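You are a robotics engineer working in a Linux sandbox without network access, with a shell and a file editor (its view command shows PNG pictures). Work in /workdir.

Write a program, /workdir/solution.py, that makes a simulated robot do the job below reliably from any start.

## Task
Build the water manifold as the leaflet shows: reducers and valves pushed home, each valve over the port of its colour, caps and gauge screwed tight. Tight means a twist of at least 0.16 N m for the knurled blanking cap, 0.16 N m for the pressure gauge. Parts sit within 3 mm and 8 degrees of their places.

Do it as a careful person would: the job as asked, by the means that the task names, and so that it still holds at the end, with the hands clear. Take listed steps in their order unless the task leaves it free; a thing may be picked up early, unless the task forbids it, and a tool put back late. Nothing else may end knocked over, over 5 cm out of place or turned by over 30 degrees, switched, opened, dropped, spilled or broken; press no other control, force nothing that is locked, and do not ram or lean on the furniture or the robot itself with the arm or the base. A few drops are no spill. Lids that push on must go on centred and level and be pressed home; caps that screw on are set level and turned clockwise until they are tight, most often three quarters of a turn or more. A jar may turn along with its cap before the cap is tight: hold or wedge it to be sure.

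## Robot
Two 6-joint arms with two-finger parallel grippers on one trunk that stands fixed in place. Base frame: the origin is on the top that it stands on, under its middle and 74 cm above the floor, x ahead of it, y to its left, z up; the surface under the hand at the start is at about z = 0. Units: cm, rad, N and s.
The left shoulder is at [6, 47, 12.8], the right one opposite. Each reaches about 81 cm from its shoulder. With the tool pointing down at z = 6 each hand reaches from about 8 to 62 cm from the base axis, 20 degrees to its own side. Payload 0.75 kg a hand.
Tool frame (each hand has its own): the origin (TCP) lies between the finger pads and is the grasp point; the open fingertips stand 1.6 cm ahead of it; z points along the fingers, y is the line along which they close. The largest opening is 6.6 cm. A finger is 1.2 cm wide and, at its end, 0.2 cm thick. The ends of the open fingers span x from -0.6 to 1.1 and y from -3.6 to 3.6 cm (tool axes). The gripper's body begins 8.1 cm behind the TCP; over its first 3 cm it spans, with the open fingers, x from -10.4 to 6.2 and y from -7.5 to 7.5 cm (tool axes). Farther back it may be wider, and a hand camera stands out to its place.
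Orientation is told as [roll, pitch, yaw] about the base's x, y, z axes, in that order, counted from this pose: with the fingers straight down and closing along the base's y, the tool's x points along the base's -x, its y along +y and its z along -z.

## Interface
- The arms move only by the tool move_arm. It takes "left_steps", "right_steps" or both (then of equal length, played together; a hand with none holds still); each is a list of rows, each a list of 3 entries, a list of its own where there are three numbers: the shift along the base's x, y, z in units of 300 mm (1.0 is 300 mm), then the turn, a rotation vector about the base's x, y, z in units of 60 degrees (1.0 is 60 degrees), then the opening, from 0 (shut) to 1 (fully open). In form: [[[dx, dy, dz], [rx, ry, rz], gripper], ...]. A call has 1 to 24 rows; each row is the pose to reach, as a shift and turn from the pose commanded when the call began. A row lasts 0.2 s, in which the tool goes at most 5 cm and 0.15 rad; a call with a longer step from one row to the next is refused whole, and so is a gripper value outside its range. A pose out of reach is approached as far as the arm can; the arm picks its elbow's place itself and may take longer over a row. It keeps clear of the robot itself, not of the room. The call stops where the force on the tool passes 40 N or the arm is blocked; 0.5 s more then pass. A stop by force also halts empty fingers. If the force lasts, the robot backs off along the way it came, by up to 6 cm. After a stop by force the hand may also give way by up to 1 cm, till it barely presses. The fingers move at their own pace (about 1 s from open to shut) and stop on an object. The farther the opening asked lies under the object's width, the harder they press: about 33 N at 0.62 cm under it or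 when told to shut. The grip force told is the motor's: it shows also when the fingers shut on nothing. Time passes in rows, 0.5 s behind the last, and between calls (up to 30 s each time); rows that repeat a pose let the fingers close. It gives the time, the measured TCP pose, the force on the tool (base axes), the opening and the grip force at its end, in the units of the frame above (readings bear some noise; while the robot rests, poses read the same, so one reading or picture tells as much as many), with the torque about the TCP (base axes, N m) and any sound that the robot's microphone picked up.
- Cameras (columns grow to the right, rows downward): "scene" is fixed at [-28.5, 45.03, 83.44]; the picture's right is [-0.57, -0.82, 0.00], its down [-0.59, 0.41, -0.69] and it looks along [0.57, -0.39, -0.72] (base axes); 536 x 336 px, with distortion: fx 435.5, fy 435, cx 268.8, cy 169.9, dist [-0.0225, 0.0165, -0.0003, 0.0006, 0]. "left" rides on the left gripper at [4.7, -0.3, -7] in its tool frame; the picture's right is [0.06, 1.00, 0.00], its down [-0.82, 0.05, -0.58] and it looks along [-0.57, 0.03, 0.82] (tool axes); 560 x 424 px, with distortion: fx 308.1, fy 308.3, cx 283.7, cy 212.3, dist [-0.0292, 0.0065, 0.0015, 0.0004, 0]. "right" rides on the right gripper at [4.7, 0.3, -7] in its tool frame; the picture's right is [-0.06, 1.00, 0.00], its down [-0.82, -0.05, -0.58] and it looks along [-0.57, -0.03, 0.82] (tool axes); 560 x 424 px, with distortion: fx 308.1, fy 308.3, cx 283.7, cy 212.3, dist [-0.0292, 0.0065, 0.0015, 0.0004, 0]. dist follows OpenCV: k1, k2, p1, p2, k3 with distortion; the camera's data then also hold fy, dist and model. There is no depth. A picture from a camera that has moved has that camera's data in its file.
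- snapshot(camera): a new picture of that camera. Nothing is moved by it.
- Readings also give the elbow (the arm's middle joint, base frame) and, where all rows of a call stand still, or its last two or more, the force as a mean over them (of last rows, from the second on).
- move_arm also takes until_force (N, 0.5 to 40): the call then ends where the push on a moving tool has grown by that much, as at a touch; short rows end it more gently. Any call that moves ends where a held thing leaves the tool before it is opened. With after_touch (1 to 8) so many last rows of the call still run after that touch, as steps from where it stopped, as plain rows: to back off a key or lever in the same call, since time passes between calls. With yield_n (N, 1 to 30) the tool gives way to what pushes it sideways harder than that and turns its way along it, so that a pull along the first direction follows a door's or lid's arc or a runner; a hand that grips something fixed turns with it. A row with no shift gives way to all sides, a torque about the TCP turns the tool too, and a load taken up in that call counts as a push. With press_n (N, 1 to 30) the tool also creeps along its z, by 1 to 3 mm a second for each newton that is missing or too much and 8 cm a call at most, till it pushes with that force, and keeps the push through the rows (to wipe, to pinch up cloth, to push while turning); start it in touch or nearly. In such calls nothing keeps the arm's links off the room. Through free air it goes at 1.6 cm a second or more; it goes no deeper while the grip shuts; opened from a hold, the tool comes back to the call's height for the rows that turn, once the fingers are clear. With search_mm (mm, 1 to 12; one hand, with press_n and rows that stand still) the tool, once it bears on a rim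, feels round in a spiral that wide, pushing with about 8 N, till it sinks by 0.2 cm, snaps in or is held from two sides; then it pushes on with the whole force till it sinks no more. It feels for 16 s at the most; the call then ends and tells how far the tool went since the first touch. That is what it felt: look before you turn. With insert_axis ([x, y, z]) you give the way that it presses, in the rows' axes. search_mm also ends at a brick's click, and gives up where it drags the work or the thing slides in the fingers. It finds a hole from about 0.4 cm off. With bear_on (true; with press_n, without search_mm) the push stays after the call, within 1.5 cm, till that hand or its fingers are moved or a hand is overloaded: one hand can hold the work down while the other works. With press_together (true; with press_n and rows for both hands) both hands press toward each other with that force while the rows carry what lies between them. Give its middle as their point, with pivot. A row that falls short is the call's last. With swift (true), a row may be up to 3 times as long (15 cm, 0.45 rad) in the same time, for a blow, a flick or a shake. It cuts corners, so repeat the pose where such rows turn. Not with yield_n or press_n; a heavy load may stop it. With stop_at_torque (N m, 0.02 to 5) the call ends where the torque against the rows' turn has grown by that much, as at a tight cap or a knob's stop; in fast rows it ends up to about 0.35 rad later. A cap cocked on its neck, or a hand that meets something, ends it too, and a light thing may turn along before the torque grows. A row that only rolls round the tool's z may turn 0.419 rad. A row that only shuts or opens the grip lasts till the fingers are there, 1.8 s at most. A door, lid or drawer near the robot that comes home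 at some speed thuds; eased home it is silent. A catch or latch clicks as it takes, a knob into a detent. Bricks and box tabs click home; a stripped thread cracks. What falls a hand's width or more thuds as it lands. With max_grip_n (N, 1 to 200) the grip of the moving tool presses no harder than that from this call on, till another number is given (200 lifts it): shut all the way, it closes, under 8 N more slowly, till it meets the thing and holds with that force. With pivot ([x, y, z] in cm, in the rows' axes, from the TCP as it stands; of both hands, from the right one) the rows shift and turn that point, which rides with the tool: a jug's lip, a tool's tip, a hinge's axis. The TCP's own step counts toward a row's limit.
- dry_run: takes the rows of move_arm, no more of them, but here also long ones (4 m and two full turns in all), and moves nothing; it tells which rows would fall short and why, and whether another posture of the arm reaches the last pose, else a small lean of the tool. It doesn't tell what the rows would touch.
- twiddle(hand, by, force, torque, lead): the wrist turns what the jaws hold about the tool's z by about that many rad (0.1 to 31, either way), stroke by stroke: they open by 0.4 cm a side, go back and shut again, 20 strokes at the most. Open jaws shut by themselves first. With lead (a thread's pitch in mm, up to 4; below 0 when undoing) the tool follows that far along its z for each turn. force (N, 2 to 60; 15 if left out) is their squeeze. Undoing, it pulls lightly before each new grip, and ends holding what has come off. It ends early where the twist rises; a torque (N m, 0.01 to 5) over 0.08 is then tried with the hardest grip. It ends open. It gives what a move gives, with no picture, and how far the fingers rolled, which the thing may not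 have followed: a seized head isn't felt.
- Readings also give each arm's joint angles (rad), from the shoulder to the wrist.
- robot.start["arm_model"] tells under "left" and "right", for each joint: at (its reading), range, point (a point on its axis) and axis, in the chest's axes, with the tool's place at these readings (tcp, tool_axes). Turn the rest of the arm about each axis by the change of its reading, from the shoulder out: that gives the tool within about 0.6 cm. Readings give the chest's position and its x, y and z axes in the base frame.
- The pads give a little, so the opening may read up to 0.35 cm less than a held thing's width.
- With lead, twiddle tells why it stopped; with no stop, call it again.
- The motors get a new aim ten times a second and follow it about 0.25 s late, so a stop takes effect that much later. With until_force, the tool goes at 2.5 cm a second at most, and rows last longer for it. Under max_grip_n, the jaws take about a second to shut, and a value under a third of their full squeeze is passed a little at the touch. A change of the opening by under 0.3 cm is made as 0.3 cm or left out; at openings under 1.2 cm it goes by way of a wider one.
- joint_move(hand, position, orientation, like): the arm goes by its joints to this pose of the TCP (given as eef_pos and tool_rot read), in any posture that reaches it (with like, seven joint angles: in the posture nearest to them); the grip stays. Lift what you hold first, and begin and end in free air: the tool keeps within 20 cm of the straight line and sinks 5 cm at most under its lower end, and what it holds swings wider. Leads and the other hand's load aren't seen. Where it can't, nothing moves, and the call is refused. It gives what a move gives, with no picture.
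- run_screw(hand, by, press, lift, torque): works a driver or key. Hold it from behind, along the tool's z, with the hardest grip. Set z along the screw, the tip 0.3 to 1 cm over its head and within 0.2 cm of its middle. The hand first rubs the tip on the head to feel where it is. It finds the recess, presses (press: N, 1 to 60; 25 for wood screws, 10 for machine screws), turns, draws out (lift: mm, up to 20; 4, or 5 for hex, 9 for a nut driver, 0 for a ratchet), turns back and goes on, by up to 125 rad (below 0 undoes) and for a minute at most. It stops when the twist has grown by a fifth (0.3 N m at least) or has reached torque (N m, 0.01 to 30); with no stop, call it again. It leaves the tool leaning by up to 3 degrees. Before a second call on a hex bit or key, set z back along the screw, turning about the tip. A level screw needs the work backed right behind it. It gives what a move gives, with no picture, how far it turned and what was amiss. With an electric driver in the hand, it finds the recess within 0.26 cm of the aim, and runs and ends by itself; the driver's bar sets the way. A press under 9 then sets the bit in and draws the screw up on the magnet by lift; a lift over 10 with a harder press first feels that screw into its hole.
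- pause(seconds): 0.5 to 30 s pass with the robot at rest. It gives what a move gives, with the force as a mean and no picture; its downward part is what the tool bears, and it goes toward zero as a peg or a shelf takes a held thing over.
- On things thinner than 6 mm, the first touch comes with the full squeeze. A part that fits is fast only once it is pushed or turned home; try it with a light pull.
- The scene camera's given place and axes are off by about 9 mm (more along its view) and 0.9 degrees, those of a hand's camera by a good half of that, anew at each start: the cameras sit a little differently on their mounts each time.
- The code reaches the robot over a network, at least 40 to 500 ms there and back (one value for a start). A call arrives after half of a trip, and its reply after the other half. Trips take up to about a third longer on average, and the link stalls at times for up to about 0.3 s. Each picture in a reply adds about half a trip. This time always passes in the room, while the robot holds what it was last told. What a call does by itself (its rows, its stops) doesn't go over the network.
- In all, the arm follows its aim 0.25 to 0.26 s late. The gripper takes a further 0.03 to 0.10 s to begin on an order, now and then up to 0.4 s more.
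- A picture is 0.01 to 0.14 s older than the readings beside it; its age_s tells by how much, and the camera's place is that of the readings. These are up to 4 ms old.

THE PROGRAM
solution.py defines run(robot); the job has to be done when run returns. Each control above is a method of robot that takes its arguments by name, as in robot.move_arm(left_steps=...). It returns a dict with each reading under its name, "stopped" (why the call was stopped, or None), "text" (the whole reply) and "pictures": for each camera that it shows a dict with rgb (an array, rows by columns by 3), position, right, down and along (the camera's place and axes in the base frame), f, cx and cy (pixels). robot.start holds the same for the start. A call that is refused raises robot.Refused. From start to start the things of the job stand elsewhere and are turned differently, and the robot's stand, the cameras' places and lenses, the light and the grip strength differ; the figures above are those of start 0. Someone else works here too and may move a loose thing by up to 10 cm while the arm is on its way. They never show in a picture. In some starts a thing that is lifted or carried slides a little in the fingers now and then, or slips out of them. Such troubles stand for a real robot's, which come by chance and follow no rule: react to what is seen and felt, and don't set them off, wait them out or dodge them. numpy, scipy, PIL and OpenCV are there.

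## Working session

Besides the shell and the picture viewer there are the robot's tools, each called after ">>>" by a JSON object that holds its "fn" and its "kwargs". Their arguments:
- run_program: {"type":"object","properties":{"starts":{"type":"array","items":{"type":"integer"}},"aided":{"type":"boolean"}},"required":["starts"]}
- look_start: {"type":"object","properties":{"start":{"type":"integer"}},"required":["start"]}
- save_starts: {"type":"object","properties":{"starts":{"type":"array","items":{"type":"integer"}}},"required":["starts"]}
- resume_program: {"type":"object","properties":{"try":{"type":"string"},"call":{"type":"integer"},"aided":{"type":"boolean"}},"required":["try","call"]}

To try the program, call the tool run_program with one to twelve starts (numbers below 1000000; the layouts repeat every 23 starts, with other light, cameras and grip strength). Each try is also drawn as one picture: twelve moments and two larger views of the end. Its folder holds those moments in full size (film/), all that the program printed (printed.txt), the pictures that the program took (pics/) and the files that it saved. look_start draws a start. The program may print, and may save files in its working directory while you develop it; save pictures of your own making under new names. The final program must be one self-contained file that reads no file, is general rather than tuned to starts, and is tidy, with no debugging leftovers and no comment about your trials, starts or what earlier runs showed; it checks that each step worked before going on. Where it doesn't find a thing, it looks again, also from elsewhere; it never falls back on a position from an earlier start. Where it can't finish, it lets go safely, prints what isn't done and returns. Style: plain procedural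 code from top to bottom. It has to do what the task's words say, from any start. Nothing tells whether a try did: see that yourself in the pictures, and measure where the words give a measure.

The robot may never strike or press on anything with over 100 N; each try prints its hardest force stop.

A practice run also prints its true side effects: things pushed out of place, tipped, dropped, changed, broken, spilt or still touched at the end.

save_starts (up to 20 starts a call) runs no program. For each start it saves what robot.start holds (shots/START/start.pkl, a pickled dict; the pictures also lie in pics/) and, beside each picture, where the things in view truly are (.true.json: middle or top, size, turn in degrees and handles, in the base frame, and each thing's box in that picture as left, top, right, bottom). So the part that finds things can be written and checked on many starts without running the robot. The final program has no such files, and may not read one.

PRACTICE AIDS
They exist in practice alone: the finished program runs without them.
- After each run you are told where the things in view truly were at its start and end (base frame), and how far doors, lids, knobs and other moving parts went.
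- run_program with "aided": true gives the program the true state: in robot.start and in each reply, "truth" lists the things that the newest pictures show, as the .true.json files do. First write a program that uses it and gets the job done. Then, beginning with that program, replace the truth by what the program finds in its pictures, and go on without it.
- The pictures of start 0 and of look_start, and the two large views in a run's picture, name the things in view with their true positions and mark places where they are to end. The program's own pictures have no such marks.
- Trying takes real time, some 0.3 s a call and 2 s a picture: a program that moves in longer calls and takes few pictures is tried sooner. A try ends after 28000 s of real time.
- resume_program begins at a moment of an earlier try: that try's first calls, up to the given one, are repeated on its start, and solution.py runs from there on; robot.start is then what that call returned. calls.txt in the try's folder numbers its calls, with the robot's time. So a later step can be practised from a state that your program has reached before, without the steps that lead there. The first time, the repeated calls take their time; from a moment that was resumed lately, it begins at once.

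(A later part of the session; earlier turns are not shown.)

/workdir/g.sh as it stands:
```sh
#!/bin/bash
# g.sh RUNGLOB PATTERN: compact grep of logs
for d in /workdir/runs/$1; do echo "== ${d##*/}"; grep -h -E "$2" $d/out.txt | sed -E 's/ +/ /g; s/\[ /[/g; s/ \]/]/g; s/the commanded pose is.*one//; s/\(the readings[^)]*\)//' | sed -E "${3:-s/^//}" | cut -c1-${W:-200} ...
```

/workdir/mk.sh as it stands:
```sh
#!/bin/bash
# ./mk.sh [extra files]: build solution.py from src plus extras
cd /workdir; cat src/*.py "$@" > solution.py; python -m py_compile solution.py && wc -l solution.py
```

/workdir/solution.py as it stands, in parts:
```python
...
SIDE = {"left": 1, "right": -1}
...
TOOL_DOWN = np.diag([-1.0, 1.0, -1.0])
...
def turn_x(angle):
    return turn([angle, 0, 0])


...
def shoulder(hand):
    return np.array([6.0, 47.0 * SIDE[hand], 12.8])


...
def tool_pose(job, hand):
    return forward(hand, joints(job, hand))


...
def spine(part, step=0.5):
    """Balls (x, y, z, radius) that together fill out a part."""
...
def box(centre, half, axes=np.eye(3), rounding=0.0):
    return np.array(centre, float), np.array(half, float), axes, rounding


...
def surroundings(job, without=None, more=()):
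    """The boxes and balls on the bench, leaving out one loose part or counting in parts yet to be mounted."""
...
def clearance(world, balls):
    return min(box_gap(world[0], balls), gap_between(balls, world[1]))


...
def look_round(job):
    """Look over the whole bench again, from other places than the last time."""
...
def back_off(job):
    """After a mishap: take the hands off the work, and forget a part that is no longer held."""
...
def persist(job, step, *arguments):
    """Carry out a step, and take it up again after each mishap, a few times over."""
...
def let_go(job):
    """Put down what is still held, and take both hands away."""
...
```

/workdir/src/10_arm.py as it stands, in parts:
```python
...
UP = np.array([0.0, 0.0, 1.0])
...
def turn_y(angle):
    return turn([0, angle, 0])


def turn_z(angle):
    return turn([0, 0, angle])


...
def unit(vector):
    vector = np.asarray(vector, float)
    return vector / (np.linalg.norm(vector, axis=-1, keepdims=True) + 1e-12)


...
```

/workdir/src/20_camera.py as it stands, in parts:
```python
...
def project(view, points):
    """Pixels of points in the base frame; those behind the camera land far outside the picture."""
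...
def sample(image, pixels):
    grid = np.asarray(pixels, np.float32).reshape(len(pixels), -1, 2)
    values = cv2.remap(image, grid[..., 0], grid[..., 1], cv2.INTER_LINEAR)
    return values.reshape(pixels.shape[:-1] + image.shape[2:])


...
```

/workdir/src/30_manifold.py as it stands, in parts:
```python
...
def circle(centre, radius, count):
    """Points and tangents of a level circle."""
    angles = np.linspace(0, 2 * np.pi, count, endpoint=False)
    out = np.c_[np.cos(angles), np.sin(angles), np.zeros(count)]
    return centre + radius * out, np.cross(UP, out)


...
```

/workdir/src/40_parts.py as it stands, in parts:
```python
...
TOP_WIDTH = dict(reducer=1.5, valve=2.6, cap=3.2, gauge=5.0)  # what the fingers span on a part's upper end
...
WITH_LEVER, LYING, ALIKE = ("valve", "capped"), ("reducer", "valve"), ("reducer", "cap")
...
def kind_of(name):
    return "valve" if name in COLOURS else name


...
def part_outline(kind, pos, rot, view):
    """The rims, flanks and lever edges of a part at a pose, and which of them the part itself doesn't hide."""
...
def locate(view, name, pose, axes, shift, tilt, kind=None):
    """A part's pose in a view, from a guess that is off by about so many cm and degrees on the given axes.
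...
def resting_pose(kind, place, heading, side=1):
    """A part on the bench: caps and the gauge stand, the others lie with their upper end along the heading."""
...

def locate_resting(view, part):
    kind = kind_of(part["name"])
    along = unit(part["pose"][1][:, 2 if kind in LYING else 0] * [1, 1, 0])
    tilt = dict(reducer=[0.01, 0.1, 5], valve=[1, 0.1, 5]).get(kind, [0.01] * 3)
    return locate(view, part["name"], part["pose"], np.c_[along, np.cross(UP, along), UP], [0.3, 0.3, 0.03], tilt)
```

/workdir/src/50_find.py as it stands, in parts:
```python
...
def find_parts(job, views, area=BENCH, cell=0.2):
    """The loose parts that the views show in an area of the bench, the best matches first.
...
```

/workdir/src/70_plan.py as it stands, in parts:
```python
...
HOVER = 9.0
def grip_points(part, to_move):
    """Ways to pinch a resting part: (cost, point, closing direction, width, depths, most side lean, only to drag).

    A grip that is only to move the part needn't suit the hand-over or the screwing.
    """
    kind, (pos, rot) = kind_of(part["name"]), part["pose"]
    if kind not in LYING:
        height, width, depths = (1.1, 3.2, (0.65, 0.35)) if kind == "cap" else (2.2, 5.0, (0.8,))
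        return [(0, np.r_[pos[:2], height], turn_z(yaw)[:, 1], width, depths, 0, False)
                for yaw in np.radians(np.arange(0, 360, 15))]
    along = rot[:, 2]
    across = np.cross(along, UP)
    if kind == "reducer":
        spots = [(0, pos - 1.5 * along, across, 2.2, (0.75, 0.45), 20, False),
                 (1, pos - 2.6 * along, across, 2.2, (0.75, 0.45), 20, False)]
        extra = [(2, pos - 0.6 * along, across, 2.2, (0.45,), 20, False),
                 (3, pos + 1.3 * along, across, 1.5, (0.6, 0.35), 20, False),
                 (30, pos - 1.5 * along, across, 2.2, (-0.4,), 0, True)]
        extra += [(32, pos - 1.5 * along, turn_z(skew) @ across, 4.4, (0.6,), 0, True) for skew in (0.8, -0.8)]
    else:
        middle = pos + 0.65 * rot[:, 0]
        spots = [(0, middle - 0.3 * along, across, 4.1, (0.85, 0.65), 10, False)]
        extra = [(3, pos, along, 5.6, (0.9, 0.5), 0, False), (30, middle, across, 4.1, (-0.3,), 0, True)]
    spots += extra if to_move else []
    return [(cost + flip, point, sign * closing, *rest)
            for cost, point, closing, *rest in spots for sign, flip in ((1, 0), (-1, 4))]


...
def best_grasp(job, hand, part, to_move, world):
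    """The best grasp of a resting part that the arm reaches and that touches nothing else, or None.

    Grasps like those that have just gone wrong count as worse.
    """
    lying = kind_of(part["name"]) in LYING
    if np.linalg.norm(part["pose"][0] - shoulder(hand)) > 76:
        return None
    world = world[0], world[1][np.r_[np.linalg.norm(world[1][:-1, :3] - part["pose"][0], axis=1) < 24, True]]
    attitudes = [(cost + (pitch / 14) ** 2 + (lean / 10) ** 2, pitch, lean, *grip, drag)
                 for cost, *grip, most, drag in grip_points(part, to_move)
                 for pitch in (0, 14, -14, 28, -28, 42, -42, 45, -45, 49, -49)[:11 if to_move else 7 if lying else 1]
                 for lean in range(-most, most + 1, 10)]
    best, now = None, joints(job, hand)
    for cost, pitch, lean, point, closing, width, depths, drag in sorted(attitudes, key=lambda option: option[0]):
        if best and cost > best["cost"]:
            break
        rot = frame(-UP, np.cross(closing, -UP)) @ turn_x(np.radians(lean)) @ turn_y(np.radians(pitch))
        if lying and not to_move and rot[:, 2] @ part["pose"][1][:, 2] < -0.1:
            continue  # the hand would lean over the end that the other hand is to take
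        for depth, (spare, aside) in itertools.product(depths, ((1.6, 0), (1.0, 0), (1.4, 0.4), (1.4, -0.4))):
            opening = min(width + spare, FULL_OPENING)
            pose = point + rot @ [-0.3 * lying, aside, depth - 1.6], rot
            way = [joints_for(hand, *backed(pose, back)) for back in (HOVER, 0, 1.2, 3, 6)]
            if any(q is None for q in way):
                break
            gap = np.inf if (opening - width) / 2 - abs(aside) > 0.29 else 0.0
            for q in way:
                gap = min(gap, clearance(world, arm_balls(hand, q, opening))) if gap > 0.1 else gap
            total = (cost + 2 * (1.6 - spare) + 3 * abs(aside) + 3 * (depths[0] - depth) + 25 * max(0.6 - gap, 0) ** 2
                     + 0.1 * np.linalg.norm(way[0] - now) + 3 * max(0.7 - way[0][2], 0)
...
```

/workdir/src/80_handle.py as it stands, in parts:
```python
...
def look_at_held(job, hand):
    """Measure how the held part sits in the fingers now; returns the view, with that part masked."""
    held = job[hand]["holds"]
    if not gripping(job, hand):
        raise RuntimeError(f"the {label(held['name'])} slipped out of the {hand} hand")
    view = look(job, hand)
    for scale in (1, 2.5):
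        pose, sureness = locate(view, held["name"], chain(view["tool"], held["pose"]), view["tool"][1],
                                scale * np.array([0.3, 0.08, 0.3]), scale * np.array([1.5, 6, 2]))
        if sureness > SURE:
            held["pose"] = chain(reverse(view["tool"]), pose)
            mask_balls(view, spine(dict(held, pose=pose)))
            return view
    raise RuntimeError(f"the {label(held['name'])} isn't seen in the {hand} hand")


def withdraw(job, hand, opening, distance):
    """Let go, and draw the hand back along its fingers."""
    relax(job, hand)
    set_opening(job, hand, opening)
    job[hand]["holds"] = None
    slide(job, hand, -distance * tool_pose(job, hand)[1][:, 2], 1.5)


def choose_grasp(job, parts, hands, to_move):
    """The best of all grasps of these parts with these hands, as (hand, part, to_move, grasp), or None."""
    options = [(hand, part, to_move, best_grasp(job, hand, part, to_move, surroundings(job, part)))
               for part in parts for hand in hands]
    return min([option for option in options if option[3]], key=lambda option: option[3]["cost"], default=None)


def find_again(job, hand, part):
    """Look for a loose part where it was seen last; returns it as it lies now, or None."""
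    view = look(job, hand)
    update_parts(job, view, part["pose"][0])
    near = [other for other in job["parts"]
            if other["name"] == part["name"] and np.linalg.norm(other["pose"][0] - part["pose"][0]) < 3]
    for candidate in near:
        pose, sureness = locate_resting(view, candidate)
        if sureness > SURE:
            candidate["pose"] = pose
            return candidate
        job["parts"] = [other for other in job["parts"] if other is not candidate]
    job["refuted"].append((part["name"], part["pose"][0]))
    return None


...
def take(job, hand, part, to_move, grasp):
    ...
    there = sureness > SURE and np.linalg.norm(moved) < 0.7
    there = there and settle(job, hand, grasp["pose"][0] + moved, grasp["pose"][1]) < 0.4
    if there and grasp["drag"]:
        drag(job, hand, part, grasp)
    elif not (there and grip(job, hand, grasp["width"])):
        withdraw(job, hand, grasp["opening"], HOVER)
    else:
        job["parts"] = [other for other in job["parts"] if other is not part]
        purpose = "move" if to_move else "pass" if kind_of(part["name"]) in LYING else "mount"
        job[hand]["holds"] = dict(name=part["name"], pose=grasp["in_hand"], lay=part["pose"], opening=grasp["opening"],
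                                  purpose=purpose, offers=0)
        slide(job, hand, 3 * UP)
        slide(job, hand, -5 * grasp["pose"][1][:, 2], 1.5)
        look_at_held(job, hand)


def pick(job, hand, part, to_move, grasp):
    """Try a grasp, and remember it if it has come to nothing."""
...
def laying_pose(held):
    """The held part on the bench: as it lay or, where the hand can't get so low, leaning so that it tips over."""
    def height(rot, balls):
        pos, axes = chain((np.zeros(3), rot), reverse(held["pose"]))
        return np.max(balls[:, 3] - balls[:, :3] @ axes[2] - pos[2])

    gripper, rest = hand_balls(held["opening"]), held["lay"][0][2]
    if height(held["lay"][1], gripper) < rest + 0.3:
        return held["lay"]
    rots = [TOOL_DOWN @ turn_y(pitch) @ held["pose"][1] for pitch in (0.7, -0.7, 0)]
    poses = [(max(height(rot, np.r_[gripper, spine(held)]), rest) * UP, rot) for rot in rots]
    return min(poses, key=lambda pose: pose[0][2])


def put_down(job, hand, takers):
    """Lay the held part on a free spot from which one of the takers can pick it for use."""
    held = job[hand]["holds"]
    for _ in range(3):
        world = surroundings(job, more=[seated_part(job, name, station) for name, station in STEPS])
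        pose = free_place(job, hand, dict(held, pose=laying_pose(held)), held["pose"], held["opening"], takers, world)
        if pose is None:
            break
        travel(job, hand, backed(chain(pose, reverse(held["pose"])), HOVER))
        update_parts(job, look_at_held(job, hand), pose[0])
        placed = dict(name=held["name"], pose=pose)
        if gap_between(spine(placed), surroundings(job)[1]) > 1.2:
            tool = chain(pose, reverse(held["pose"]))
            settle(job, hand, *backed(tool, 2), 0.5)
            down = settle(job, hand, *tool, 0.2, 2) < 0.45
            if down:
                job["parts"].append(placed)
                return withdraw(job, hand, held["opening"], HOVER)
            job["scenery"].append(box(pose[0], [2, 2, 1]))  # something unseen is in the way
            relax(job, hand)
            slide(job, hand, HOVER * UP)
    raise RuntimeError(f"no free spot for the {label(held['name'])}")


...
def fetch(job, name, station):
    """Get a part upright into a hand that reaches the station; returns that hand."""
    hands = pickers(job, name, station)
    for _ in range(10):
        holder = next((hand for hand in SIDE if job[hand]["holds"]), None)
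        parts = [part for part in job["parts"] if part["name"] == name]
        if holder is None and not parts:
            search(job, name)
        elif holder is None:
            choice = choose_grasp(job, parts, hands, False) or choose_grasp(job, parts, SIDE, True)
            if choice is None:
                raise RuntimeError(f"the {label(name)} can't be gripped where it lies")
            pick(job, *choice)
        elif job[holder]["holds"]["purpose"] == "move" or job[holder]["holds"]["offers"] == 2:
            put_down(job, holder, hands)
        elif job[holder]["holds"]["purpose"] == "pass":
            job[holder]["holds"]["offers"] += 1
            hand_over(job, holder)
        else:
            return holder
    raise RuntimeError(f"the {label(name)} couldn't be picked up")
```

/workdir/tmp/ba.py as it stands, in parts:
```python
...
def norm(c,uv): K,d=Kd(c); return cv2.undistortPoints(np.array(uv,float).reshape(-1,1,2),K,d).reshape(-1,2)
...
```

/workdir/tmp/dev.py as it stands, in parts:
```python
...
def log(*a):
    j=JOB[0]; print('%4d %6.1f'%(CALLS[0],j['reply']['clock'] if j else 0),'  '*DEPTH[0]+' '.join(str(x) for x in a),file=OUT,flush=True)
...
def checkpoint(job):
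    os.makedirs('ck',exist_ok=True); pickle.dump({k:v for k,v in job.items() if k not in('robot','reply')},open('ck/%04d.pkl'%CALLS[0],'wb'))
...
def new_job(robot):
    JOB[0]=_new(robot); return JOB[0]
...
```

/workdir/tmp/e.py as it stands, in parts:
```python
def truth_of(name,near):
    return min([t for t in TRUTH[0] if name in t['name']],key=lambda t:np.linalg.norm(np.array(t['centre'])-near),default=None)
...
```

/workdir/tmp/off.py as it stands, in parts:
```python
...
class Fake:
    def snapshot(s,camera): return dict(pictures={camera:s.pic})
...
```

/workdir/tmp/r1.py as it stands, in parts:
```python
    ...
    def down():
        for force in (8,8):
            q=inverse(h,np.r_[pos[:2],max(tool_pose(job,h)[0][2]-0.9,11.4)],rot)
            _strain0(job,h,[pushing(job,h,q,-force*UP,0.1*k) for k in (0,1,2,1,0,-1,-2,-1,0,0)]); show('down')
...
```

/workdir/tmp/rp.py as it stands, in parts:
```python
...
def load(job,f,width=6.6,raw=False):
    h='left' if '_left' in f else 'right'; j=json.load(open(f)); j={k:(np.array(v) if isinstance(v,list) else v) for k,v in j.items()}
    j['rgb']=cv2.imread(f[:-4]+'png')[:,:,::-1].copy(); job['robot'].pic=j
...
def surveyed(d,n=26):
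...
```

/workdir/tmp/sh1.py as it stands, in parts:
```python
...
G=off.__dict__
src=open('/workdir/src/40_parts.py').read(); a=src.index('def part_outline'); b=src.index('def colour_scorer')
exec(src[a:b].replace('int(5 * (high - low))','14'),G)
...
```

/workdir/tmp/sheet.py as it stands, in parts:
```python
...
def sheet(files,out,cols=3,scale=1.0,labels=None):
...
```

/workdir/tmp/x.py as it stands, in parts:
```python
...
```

View /workdir/tmp/s.png

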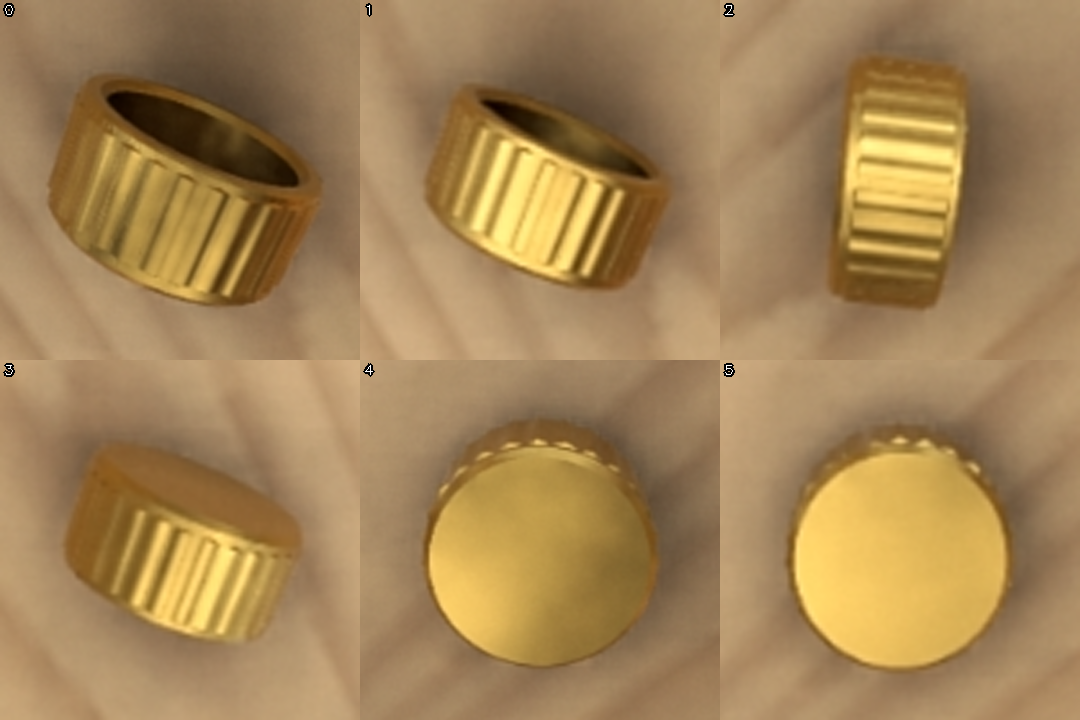

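```bash
cd /workdir; cp -r src tmp/src_v4; ls runs/*/views -d | wc -l; ls runs/*/views/*.pkl | wc -l; python - <<'E'
p='src/40_parts.py'; s=open(p).read()
old=s[s.index('def locate_resting'):]
new='''def tumbled(part):
    """Whether a cap or the gauge isn't the right way up, as after a fall."""
    return kind_of(part["name"]) not in LYING and part["pose"][1][2, 2] < 0.9


def locate_resting(view, part):
    if tumbled(part):
        return locate(view, part["name"], part["pose"], np.eye(3), [0.5, 0.5, 0.03], [0.01, 0.01, 10])
    kind = kind_of(part["name"])
    along = unit(part["pose"][1][:, 2 if kind in LYING else 0] * [1, 1, 0])
    tilt = dict(reducer=[0.01, 0.1, 5], valve=[1, 0.1, 5]).get(kind, [0.01] * 3)
    return locate(view, part["name"], part["pose"], np.c_[along, np.cross(UP, along), UP], [0.3, 0.3, 0.03], tilt)


def face_shade(view, pose):
    pos, rot = pose
    facing = unit(view["eye"] - pos) @ rot[:, 2]
    inner, rim = (sample(view["rgb"][..., 0], project(view, circle(0.8 * np.sign(facing) * UP, radius, 24)[0] @ rot.T + pos))
                  for radius in (1.1, 1.48))
    return facing, inner, rim
'''
s=s.replace(old,new); open(p,'w').write(s)
E
cat > tmp/t1.py <<'E'
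exec(open('/workdir/tmp/rp.py').read())
import time
d='/workdir/runs/056_start146'; job=surveyed(d)
for n in (953,1121,1159,1198,1201,1207,1247,1322,901,904,881,958):
    f=glob.glob(d+'/pics/%d_*.json'%n)[0]; v=load(job,f,4.8)
    job['parts']=[]; c=np.array([10.7,16.2,0]) if n>950 and n!=958 else v['tool'][0]
    found=[p for p in find_parts(job,[v],(c[0]-7,c[0]+7,c[1]-7,c[1]+7)) if p['name']=='cap']
    if not found: print(n,'none'); continue
    part=found[0]; place=part['pose'][0]; t=time.time()
    fits=[locate_resting(v,part)]+[locate_resting(v,dict(part,pose=(np.r_[place[:2],1.65],turn_z(y)@turn_y(np.pi/2)))) for y in np.radians(np.arange(0,180,30))]
    best=max(fits,key=lambda f:f[1]); fa,i,r=face_shade(v,best[0])
    print(n,'score %.2f'%part['score'],place[:2],np.array([f[1] for f in fits]),best[0][0],best[0][1][:,2],'facing %.2f ratio %.2f'%(fa,np.median(i/r)),'%.1fs'%(time.time()-t))
E
python tmp/t1.py
```

```text
76
7355
cal 0.897019691325173
953 score 0.62 [10.3 16.2] [0.39 0.51 0.55 0.46 0.44 0.42 0.4 ] [10.29 16.37  1.64] [ 0.79  0.61 -0.  ] facing -0.07 ratio 1.07 2.4s
1121 score 0.63 [10.3 16.2] [0.35 0.55 0.43 0.53 0.54 0.37 0.35] [10.38 16.45  1.64] [0.75 0.66 0.  ] facing 0.00 ratio 0.91 2.4s
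1159 score 0.75 [10.3 16.4] [0.37 0.51 0.54 0.55 0.43 0.52 0.4 ] [10.2  16.37  1.63] [ 0.76  0.66 -0.  ] facing -0.22 ratio 1.00 2.4s
1198 score 0.73 [10.1 16. ] [0.4  0.47 0.51 0.45 0.56 0.5  0.37] [10.23 16.34  1.62] [ 0.73  0.68 -0.  ] facing 0.21 ratio 0.89 2.5s
1201 score 0.75 [ 9.9 16. ] [0.34 0.34 0.51 0.47 0.5  0.29 0.43] [10.18 16.32  1.57] [ 0.75  0.67 -0.  ] facing 0.30 ratio 0.95 2.5s
1207 score 0.68 [ 9.9 16.2] [0.38 0.38 0.44 0.47 0.51 0.44 0.44] [10.25 16.42  1.64] [ 0.69  0.72 -0.  ] facing 0.12 ratio 0.92 2.4s
1247 score 0.78 [10.3 16.4] [0.32 0.49 0.47 0.49 0.49 0.39 0.54] [10.12 16.36  1.61] [-0.75 -0.66 -0.  ] facing 0.25 ratio 0.99 2.4s
1322 score 0.62 [10.1 16.4] [0.39 0.54 0.51 0.54 0.54 0.48 0.42] [10.19 16.41  1.64] [0.76 0.65 0.  ] facing -0.06 ratio 1.05 2.4s
901 score 0.87 [14.15 -1.98] [0.63 0.23 0.36 0.25 0.29 0.3  0.33] [14.13 -1.86  0.73] [0. 0. 1.] facing 0.97 ratio 1.05 2.4s
904 score 0.83 [14.1 -1.9] [0.67 0.22 0.23 0.29 0.2  0.24 0.23] [14.17 -1.88  0.75] [-0.  0.  1.] facing 0.93 ratio 1.04 2.5s
881 score 0.83 [ 21.57 -35.48] [0.74 0.39 0.35 0.34 0.3  0.31 0.23] [ 21.59 -35.52   0.73] [-0.  0.  1.] facing 0.96 ratio 1.04 2.4s
958 score 0.86 [ 20.15 -15.69] [0.69 0.36 0.38 0.39 0.27 0.28 0.29] [ 20.18 -15.63   0.73] [0. 0. 1.] facing 0.96 ratio 1.06 2.4s
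```

```bash
cd /workdir; cat > tmp/t2.py <<'E'
exec(open('/workdir/tmp/rp.py').read())
sys.path.insert(0,'/workdir/tmp'); from sheet import sheet
d='/workdir/runs/056_start146'; job=surveyed(d); ims=[]
for n in (1159,1198,1201,1247):
    f=glob.glob(d+'/pics/%d_*.json'%n)[0]; v=load(job,f,4.8)
    for y in (42,222):
        pose,s=locate_resting(v,dict(name='cap',pose=(np.r_[10.2,16.35,1.65],turn_z(np.radians(y))@turn_y(np.pi/2))))
        fa,i,r=face_shade(v,pose); print(n,y,'%.2f'%s,pose[0],'%.2f'%fa,np.percentile(i,[20,50,80]),np.percentile(r,[20,50,80]))
        c=np.rint(project(v,pose[0])).astype(int); R=60 if n==1201 else 42; k=320/(2*R)
        im=cv2.resize(np.clip(v['rgb'][c[1]-R:c[1]+R,c[0]-R:c[0]+R,::-1],0,255).astype(np.uint8),(320,320))
        P,_,vis=part_outline('cap',*pose,v)
        for p in project(v,P[vis]): cv2.circle(im,np.rint((p-c+R+.5)*k).astype(int),1,(255,0,0),-1)
        for p in project(v,circle(0.8*np.sign(fa)*UP,1.1,24)[0]@pose[1].T+pose[0]): cv2.circle(im,np.rint((p-c+R+.5)*k).astype(int),1,(0,255,0),-1)
        ims.append(im)
sheet(ims,'/workdir/tmp/s.png',4)
E
python tmp/t2.py
```

```text
cal 0.897019691325173
1159 42 0.60 [10.19 16.37  1.63] -0.22 [114.12 118.8  125.34] [113.49 118.35 125.1 ]
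1159 222 0.61 [10.15 16.35  1.62] 0.22 [112.18 117.45 123.42] [114.02 119.36 125.08]
1198 42 0.53 [10.22 16.32  1.62] 0.20 [53.32 83.53 86.46] [ 65.19  86.86 107.66]
1198 222 0.48 [10.13 16.31  1.62] -0.21 [46.72 71.94 88.67] [ 89.26 101.32 111.51]
1201 42 0.53 [10.18 16.32  1.57] 0.30 [ 42.8   73.41 102.07] [ 50.23  86.8  109.33]
1201 222 0.68 [10.14 16.24  1.56] -0.31 [34.66 46.7  91.71] [100.02 105.66 109.9 ]
1247 42 0.54 [10.16 16.38  1.64] -0.26 [114.52 121.09 124.06] [112.62 118.9  127.01]
1247 222 0.57 [10.12 16.36  1.61] 0.25 [111.86 120.19 123.37] [112.76 119.87 127.1 ]
```

View /workdir/tmp/s.png

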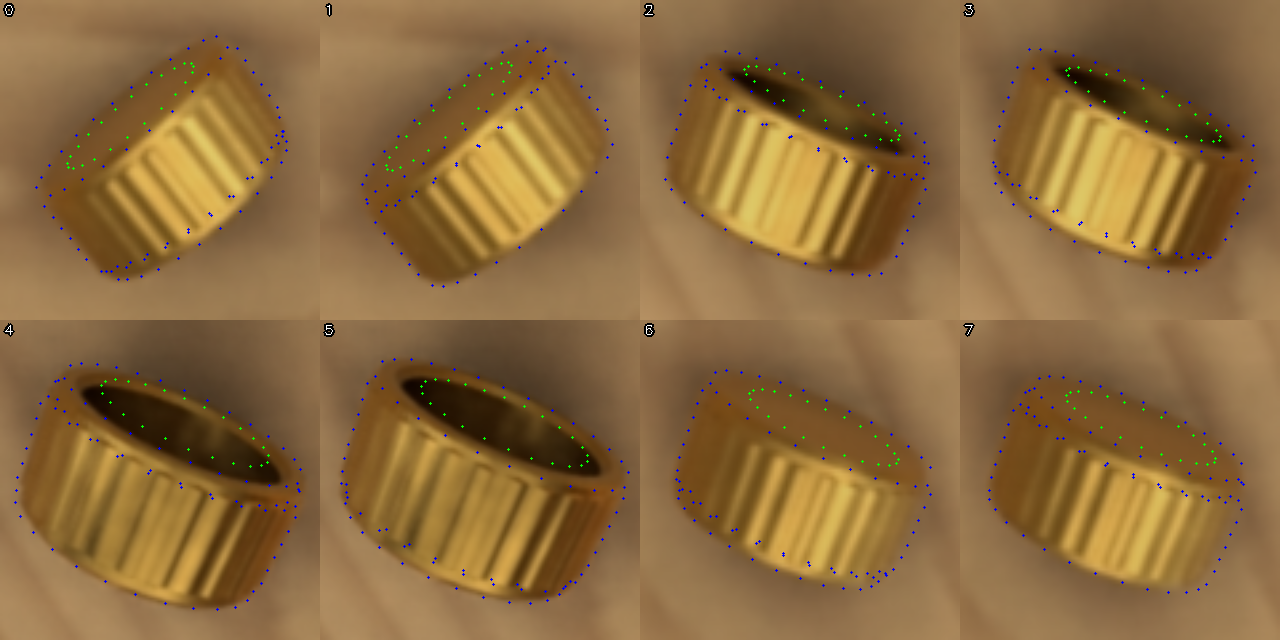

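```bash
cd /workdir; cat > tmp/t3.py <<'E'
exec(open('/workdir/tmp/rp.py').read())
R=[]
for f in sorted(glob.glob('/workdir/runs/04[0-3]*/views/*.pkl')+glob.glob('/workdir/runs/05*/views/*.pkl')):
    v=pickle.load(open(f,'rb'))
    fits=[x for x in v['fits'] if x['args'][0]=='cap' and x['args'][1][0][2]<1 and x['args'][4][1]<0.1]
    if not fits: continue
    v['rgb']=cv2.imdecode(v['rgb'],1)[:,:,::-1].astype(np.float32)
    for x in fits:
        pose,s=x['result']; fa,i,r=face_shade(v,pose)
        R.append((np.percentile(i,20)/np.percentile(r,80),np.median(i/r),np.percentile(i/r,20),s,np.percentile(i,20),f[14:]))
A=np.array([r[:5] for r in R]); print(len(A)); print(np.percentile(A,[0,1,5,25,50,95],axis=0))
for r in sorted(R)[:8]: print(np.array(r[:5]),r[5])
E
python tmp/t3.py
```

```text
295
[[  0.45   0.9    0.74   0.    75.5 ]
 [  0.58   0.91   0.84   0.52  80.81]
 [  0.64   0.95   0.9    0.57  94.67]
 [  0.81   0.99   0.96   0.64 123.85]
 [  0.89   1.03   0.99   0.68 157.07]
 [  1.01   1.09   1.05   0.79 229.47]]
[ 0.45  0.94  0.82  0.75 94.7 ] 042_start34/views/0917.pkl
[  0.53   0.98   0.92   0.81 112.61] 040_start15/views/0073.pkl
[  0.56   0.93   0.89   0.76 120.28] 041_start0/views/0809.pkl
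[  0.58   0.97   0.9    0.79 135.89] 043_start44/views/0074.pkl
[ 0.58  1.02  0.91  0.59 93.16] 043_start45/views/0203.pkl
[  0.58   0.96   0.93   0.85 115.22] 040_start16/views/0074.pkl
[  0.6    1.     0.96   0.64 121.5 ] 042_start25/views/1123.pkl
[  0.61   0.97   0.95   0.74 136.86] 042_start24/views/1007.pkl
```

```bash
cd /workdir; python - <<'E'
def sub(p,old,new):
    s=open(p).read(); assert s.count(old)==1,(p,old); open(p,'w').write(s.replace(old,new))
p='src/40_parts.py'; s=open(p).read()
s=s[:s.index('def face_shade')]+'''def right_way_round(view, pose):
    """A cap's pose, turned end for end if the view shows its other face: the open one is dark within its rim."""
    pos, rot = pose
    facing = unit(view["eye"] - pos) @ rot[:, 2]
    rings = [circle(0.8 * np.sign(facing) * UP, radius, 24)[0] @ rot.T + pos for radius in (1.1, 1.48)]
    inner, rim = sample(view["rgb"][..., 0], project(view, np.array(rings)))
    wrong = abs(facing) > 0.18 and (np.percentile(inner / rim, 20) < 0.68) == (facing > 0)
    return pos, rot @ turn_x(np.pi * wrong)


def locate_cap(view, part):
    """Locate a loose cap, which may also stand on its rim or lie upside down."""
    place = part["pose"][0][:2]
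    fits = [locate_resting(view, dict(part, pose=resting_pose("cap", place, 0)))]
    if fits[0][1] < 0.55:
        fits += [locate_resting(view, dict(part, pose=(np.r_[place, 1.65], turn_z(heading) @ turn_y(np.pi / 2))))
                 for heading in np.radians(np.arange(0, 360, 24))]
    pose, sureness = max(fits, key=lambda fit: fit[1])
    return right_way_round(view, pose), sureness
'''
open(p,'w').write(s)
p='src/70_plan.py'
sub(p,'''    if kind not in LYING:
        height, width''','''    along = rot[:, 2]
    if kind not in LYING and abs(along[2]) > 0.9:
        height, width''')
sub(p,'''    along = rot[:, 2]
    across = np.cross(along, UP)
    if kind == "reducer":
''','''    across = unit(np.cross(along, UP))
    if kind not in LYING:
        spots, extra = [], [(0, pos, across, TOP_WIDTH[kind], (0.85, 0.65), 0, False)]
    elif kind == "reducer":
''')
sub(p,'''    lying = kind_of(part["name"]) in LYING
    if np.linalg.norm(part["pose"][0] - shoulder(hand)) > 76:
''','''    lying, axis = kind_of(part["name"]) in LYING, part["pose"][1][:, 2]
    if np.linalg.norm(part["pose"][0] - shoulder(hand)) > 76:
''')
sub(p,'''        if lying and not to_move and rot[:, 2] @ part["pose"][1][:, 2] < -0.1:
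            continue  # the hand would lean over the end that the other hand is to take
''','''        if lying and not to_move and rot[:, 2] @ axis < -0.1:
            continue  # the hand would lean over the end that the other hand is to take
        if tumbled(part) and rot[:, 2] @ axis > -0.2 - 0.96 * axis[2]:
            continue  # the hand couldn't lean far enough the other way to turn the part over
''')
sub(p,"rot @ [-0.3 * lying, aside","rot @ [-0.3 * (axis[2] < 0.9), aside")
p='src/80_handle.py'
sub(p,"        pose, sureness = locate_resting(view, candidate)\n","        pose, sureness = (locate_cap if part[\"name\"] == \"cap\" else locate_resting)(view, candidate)\n")
sub(p,'''    """The held part on the bench: as it lay or, where the hand can't get so low, leaning so that it tips over."""
''','''    """The held part on the bench: as it lay or, where the hand can't get so low, leaning so that it tips over.

    One that had tumbled is turned as far toward upright as the hand can lean.
    """
''')
sub(p,'''    if height(held["lay"][1], gripper) < rest + 0.3:
''','''    if held["purpose"] == "right":
        rot = max((TOOL_DOWN @ turn_y(pitch) @ held["pose"][1] for pitch in (0.8, -0.8)), key=lambda rot: rot[2, 2])
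        return height(rot, np.r_[gripper, spine(held) + [0, 0, 0, 0.1]]) * UP, rot
    if height(held["lay"][1], gripper) < rest + 0.3:
''')
sub(p,'''        purpose = "move" if to_move else "pass" if kind_of(part["name"]) in LYING else "mount"
''','''        purpose = "right" if tumbled(part) else "move" if to_move else "pass" if kind_of(part["name"]) in LYING else "mount"
''')
sub(p,'''    held = job[hand]["holds"]
    for _ in range(3):
        world = surroundings''','''    held = job[hand]["holds"]
    takers = [] if held["purpose"] == "right" else takers
    for _ in range(3):
        world = surroundings''')
sub(p,'''                return withdraw(job, hand, held["opening"], HOVER)
''','''                withdraw(job, hand, held["opening"], HOVER)
                if held["purpose"] == "right":
                    find_again(job, hand, placed)
                return
''')
sub(p,'''job[holder]["holds"]["purpose"] == "move" or''','''job[holder]["holds"]["purpose"] in ("move", "right") or''')
E
cat > tmp/e8.py <<'E'
# tumble a cap by lying about its faces, then let the program right it
_rwr=right_way_round; LIE=[False]
def right_way_round(view,pose):
    pos,rot=pose; facing=unit(view['eye']-pos)@rot[:,2]
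    rings=[circle(0.8*np.sign(facing)*UP,radius,24)[0]@rot.T+pos for radius in (1.1,1.48)]
    inner,rim=sample(view['rgb'][...,0],project(view,np.array(rings)))
    r=_rwr(view,pose); t=truth_of('blanking',pos)
    log('FACE',view.get('tag'),'facing %.2f ratio %.2f'%(facing,np.percentile(inner/rim,20)),'axis',r[1][:,2],'truth',t and (t['centre'],t['tilt'],t['yaw']))
    if LIE[0]:
        if LIE[0]=='rim':
            if abs(rot[2,2])>.9: return pos,turn_x(np.pi)
            return r
        if t and t['tilt']>150: return pos,np.eye(3)
        return (pos,turn_x(np.pi)) if abs(rot[2,2])>.9 else (pos,r[1]@turn_x(np.pi))
    return r
def job_run(robot):
    job=new_job(robot); persist(job,first_survey); checkpoint(job)
    caps=sorted([p for p in job['parts'] if p['name']=='cap'],key=lambda p:-clearance(surroundings(job,p),spine(p)+[0,0,0,0]+np.array([0,0,3,0])))
    for cap in caps[:2]:
        LIE[0]=True; part=cap
        for _ in range(6):
            ch=choose_grasp(job,[part],SIDE,tumbled(part))
            if not ch: break
            n=len(job['parts']); pick(job,*ch); h=ch[0]
            if job[h]['holds']:
                put_down(job,h,[])
            near=tool_pose(job,h); c=near[0]+near[1][:,2]*9
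            part=min([p for p in job['parts'] if p['name']=='cap'],key=lambda p:np.linalg.norm((p['pose'][0]-c)[:2]))
            t=truth_of('blanking',part['pose'][0]); log('STATE',t and (t['centre'],t['tilt']))
            if t and t['tilt']>150: break
        LIE[0]=False; log('HONEST'); where=part['pose'][0]; checkpoint(job)
        look_round(job)
        keep=[p for p in job['parts'] if p['name']=='cap' and np.linalg.norm(p['pose'][0]-where)>2]
        for p in keep: job['parts']=[q for q in job['parts'] if q is not p]; job['scenery'].append(box(p['pose'][0],[1.6,1.6,.8]))
        HIDE[:]=[p['pose'][0] for p in keep]
        try:
            h=fetch(job,'cap','green'); job['robot'].snapshot(camera=h); t=truth_of('blanking',tool_pose(job,h)[0]); log('FETCHED',h,t and (t['centre'],t['tilt'])); put_down(job,h,[])
        except RuntimeError as e: log('FAILED',e); back_off(job)
        HIDE[:]=[]; look_round(job)
    let_go(job)
HIDE=[]
_fp=find_parts
def find_parts(*a,**k): return [p for p in _fp(*a,**k) if not any(np.linalg.norm(p['pose'][0]-h)<2 for h in HIDE)]
_run=job_run
E
./mk.sh tmp/dev.py tmp/x.py tmp/e.py tmp/e8.py; awk 'length>125' src/*.py; grep -n "^_run\|^def run" solution.py
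```

```text
2095 solution.py
1914:def run(robot):
2020:_run=run
2021:def run(robot):
2095:_run=job_run
```

>>> {"fn": "run_program", "kwargs": {"starts": [66], "aided": true}}

```text
start 66: the program ran to its end; ended at 732 s after 385 calls; force stops 0; side effects: none; picture: runs/057_start66/film.png
truly, at the start (base frame, cm): copper reducer middle [35.1, 8.1, 1.1], turned -105.0 degrees; blue valve middle [44.0, -8.9, 1.2], turned 94.0 degrees; knurled blanking cap middle [38.1, 26.1, 0.8], turned -92.0 degrees; copper reducer middle [23.5, 36.5, 1.1], turned -122.0 degrees; green valve middle [19.1, -9.8, 1.2], turned -131.0 degrees; knurled blanking cap middle [10.4, 4.9, 0.8], turned -30.0 degrees; copper reducer middle [11.2, 31.0, 1.1], turned -58.0 degrees; yellow valve middle [19.2, -28.7, 1.2], turned -81.0 degrees; knurled blanking cap middle [48.4, 4.8, 0.8], turned -48.0 degrees; copper reducer middle [49.9, 32.2, 1.1], turned -180.0 degrees; red valve middle [48.6, -33.0, 1.2], turned 118.0 degrees; knurled blanking cap middle [31.8, -38.0, 0.8], turned -159.0 degrees; pressure gauge middle [38.3, -17.4, 1.6], turned -34.0 degrees; leaflet middle [65.7, 5.5, 13.3], turned -89.0 degrees
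truly, at the end (base frame, cm): copper reducer middle [35.1, 8.1, 1.1], turned -105.0 degrees; blue valve middle [44.0, -8.9, 1.2], turned 94.0 degrees; knurled blanking cap middle [14.4, 18.2, 0.8], turned 27.0 degrees; copper reducer middle [23.5, 36.5, 1.1], turned -122.0 degrees; green valve middle [19.1, -9.8, 1.2], turned -131.0 degrees; knurled blanking cap middle [10.4, 4.9, 0.8], turned -30.0 degrees; copper reducer middle [11.2, 31.0, 1.1], turned -58.0 degrees; yellow valve middle [19.2, -28.7, 1.2], turned -81.0 degrees; knurled blanking cap middle [28.5, 27.9, 0.8], turned -48.0 degrees; copper reducer middle [49.9, 32.2, 1.1], turned -180.0 degrees; red valve middle [48.6, -33.0, 1.2], turned 118.0 degrees; knurled blanking cap middle [36.2, -30.3, 0.8], turned -164.0 degrees; pressure gauge middle [38.3, -17.4, 1.6], turned -34.0 degrees
```

```bash
cd /workdir; ls runs | tail -5; ./g.sh '057*' 'FACE|STATE|HONEST|FETCHED|FAILED|!!' | cut -c1-300 | head -80; cat tmp/e8.py
```

```text
056_start151
056_start152
056_start153
056_start154
057_start66
== 057_start66
 71 160.2 FACE 0071 facing 0.97 ratio 0.98 axis [-0. -0. 1.] truth ([31.8, -38.0, 0.8], 0, -159.0)
 71 160.2 STATE ([31.8, -38.0, 0.8], 0)
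 74 166.3 FACE 0074 facing 0.59 ratio 0.85 axis [0. -0. 1.] truth ([31.8, -38.0, 0.8], 0, -159.0)
 80 176.5 STATE ([36.2, -30.3, 0.8], 0)
 83 181.2 STATE ([48.4, 4.8, 0.8], 0)
 83 181.2 HONEST
 121 251.8 FACE 0121 facing 1.00 ratio 1.03 axis [0. 0. 1.] truth ([48.4, 4.8, 0.8], 0, -48.0)
 145 286.8 FACE 0145 facing 0.96 ratio 1.01 axis [-0. 0. 1.] truth ([28.5, 27.9, 0.8], 0, -49.0)
 155 299.2 FETCHED left ([28.5, 28.2, 8.6], 0)
 200 378.8 FACE 0200 facing 0.95 ratio 1.00 axis [0. -0. 1.] truth ([38.1, 26.1, 0.8], 0, -92.0)
 200 378.8 STATE ([38.1, 26.1, 0.8], 0)
 203 384.5 FACE 0203 facing 0.54 ratio 0.99 axis [0. -0. 1.] truth ([38.1, 26.1, 0.8], 0, -92.0)
 221 415.0 FACE 0221 facing 0.55 ratio 1.00 axis [-0.86 0.51 -0.] truth ([14.5, 18.7, 1.6], 90, -121.0)
 221 415.0 STATE ([14.5, 18.7, 1.6], 90)
 224 426.4 FACE 0224 facing -0.52 ratio 0.32 axis [-0.86 0.5 0.] truth ([14.5, 18.7, 1.6], 90, -121.0)
 243 460.6 FACE 0243 facing 0.89 ratio 0.70 axis [0. -0. 1.] truth ([13.8, 18.4, 0.8], 180, -57.0)
 243 460.6 STATE ([13.8, 18.4, 0.8], 180)
 243 460.6 HONEST
 282 533.6 FACE 0282 facing 0.29 ratio 0.94 axis [-0.83 0.56 -0.] truth ([13.8, 18.4, 0.8], 180, -57.0)
 285 542.2 FACE 0285 facing -0.21 ratio 0.70 axis [-0.87 -0.49 0.] truth ([13.8, 18.4, 0.8], 180, -57.0)
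 288 552.7 FACE 0288 facing 0.11 ratio 0.62 axis [-0.62 0.78 0.] truth ([13.8, 18.4, 0.8], 180, -57.0)
 291 563.6 FACE 0291 facing 0.86 ratio 0.60 axis [-0. 0. -1.] truth ([13.8, 18.4, 0.8], 180, -57.0)
 310 598.4 FACE 0310 facing 0.43 ratio 0.51 axis [0.86 -0.51 0.] truth ([14.1, 18.5, 1.6], 90, 59.0)
 313 608.4 FACE 0313 facing 0.51 ratio 0.95 axis [0.86 -0.51 -0.] truth ([14.1, 18.5, 1.6], 90, 59.0)
 331 640.4 FACE 0331 facing 0.90 ratio 1.00 axis [0. 0. 1.] truth ([13.8, 18.5, 0.8], 0, 27.0)
 334 646.3 FACE 0334 facing 0.96 ratio 1.02 axis [-0. -0. 1.] truth ([13.8, 18.5, 0.8], 0, 27.0)
 343 657.4 FETCHED left ([13.7, 18.4, 8.6], 0)
# tumble a cap by lying about its faces, then let the program right it
_rwr=right_way_round; LIE=[False]
def right_way_round(view,pose):
    pos,rot=pose; facing=unit(view['eye']-pos)@rot[:,2]
    rings=[circle(0.8*np.sign(facing)*UP,radius,24)[0]@rot.T+pos for radius in (1.1,1.48)]
    inner,rim=sample(view['rgb'][...,0],project(view,np.array(rings)))
    r=_rwr(view,pose); t=truth_of('blanking',pos)
    log('FACE',view.get('tag'),'facing %.2f ratio %.2f'%(facing,np.percentile(inner/rim,20)),'axis',r[1][:,2],'truth',t and (t['centre'],t['tilt'],t['yaw']))
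    if LIE[0]:
        if LIE[0]=='rim':
            if abs(rot[2,2])>.9: return pos,turn_x(np.pi)
            return r
        if t and t['tilt']>150: return pos,np.eye(3)
        return (pos,turn_x(np.pi)) if abs(rot[2,2])>.9 else (pos,r[1]@turn_x(np.pi))
    return r
def job_run(robot):
    job=new_job(robot); persist(job,first_survey); checkpoint(job)
    caps=sorted([p for p in job['parts'] if p['name']=='cap'],key=lambda p:-clearance(surroundings(job,p),spine(p)+[0,0,0,0]+np.array([0,0,3,0])))
    for cap in caps[:2]:
        LIE[0]=True; part=cap
        for _ in range(6):
            ch=choose_grasp(job,[part],SIDE,tumbled(part))
            if not ch: break
            n=len(job['parts']); pick(job,*ch); h=ch[0]
            if job[h]['holds']:
                put_down(job,h,[])
            near=tool_pose(job,h); c=near[0]+near[1][:,2]*9
            part=min([p for p in job['parts'] if p['name']=='cap'],key=lambda p:np.linalg.norm((p['pose'][0]-c)[:2]))
            t=truth_of('blanking',part['pose'][0]); log('STATE',t and (t['centre'],t['tilt']))
            if t and t['tilt']>150: break
        LIE[0]=False; log('HONEST'); where=part['pose'][0]; checkpoint(job)
        look_round(job)
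        keep=[p for p in job['parts'] if p['name']=='cap' and np.linalg.norm(p['pose'][0]-where)>2]
        for p in keep: job['parts']=[q for q in job['parts'] if q is not p]; job['scenery'].append(box(p['pose'][0],[1.6,1.6,.8]))
        HIDE[:]=[p['pose'][0] for p in keep]
        try:
            h=fetch(job,'cap','green'); job['robot'].snapshot(camera=h); t=truth_of('blanking',tool_pose(job,h)[0]); log('FETCHED',h,t and (t['centre'],t['tilt'])); put_down(job,h,[])
        except RuntimeError as e: log('FAILED',e); back_off(job)
        HIDE[:]=[]; look_round(job)
    let_go(job)
HIDE=[]
_fp=find_parts
def find_parts(*a,**k): return [p for p in _fp(*a,**k) if not any(np.linalg.norm(p['pose'][0]-h)<2 for h in HIDE)]
_run=job_run
```

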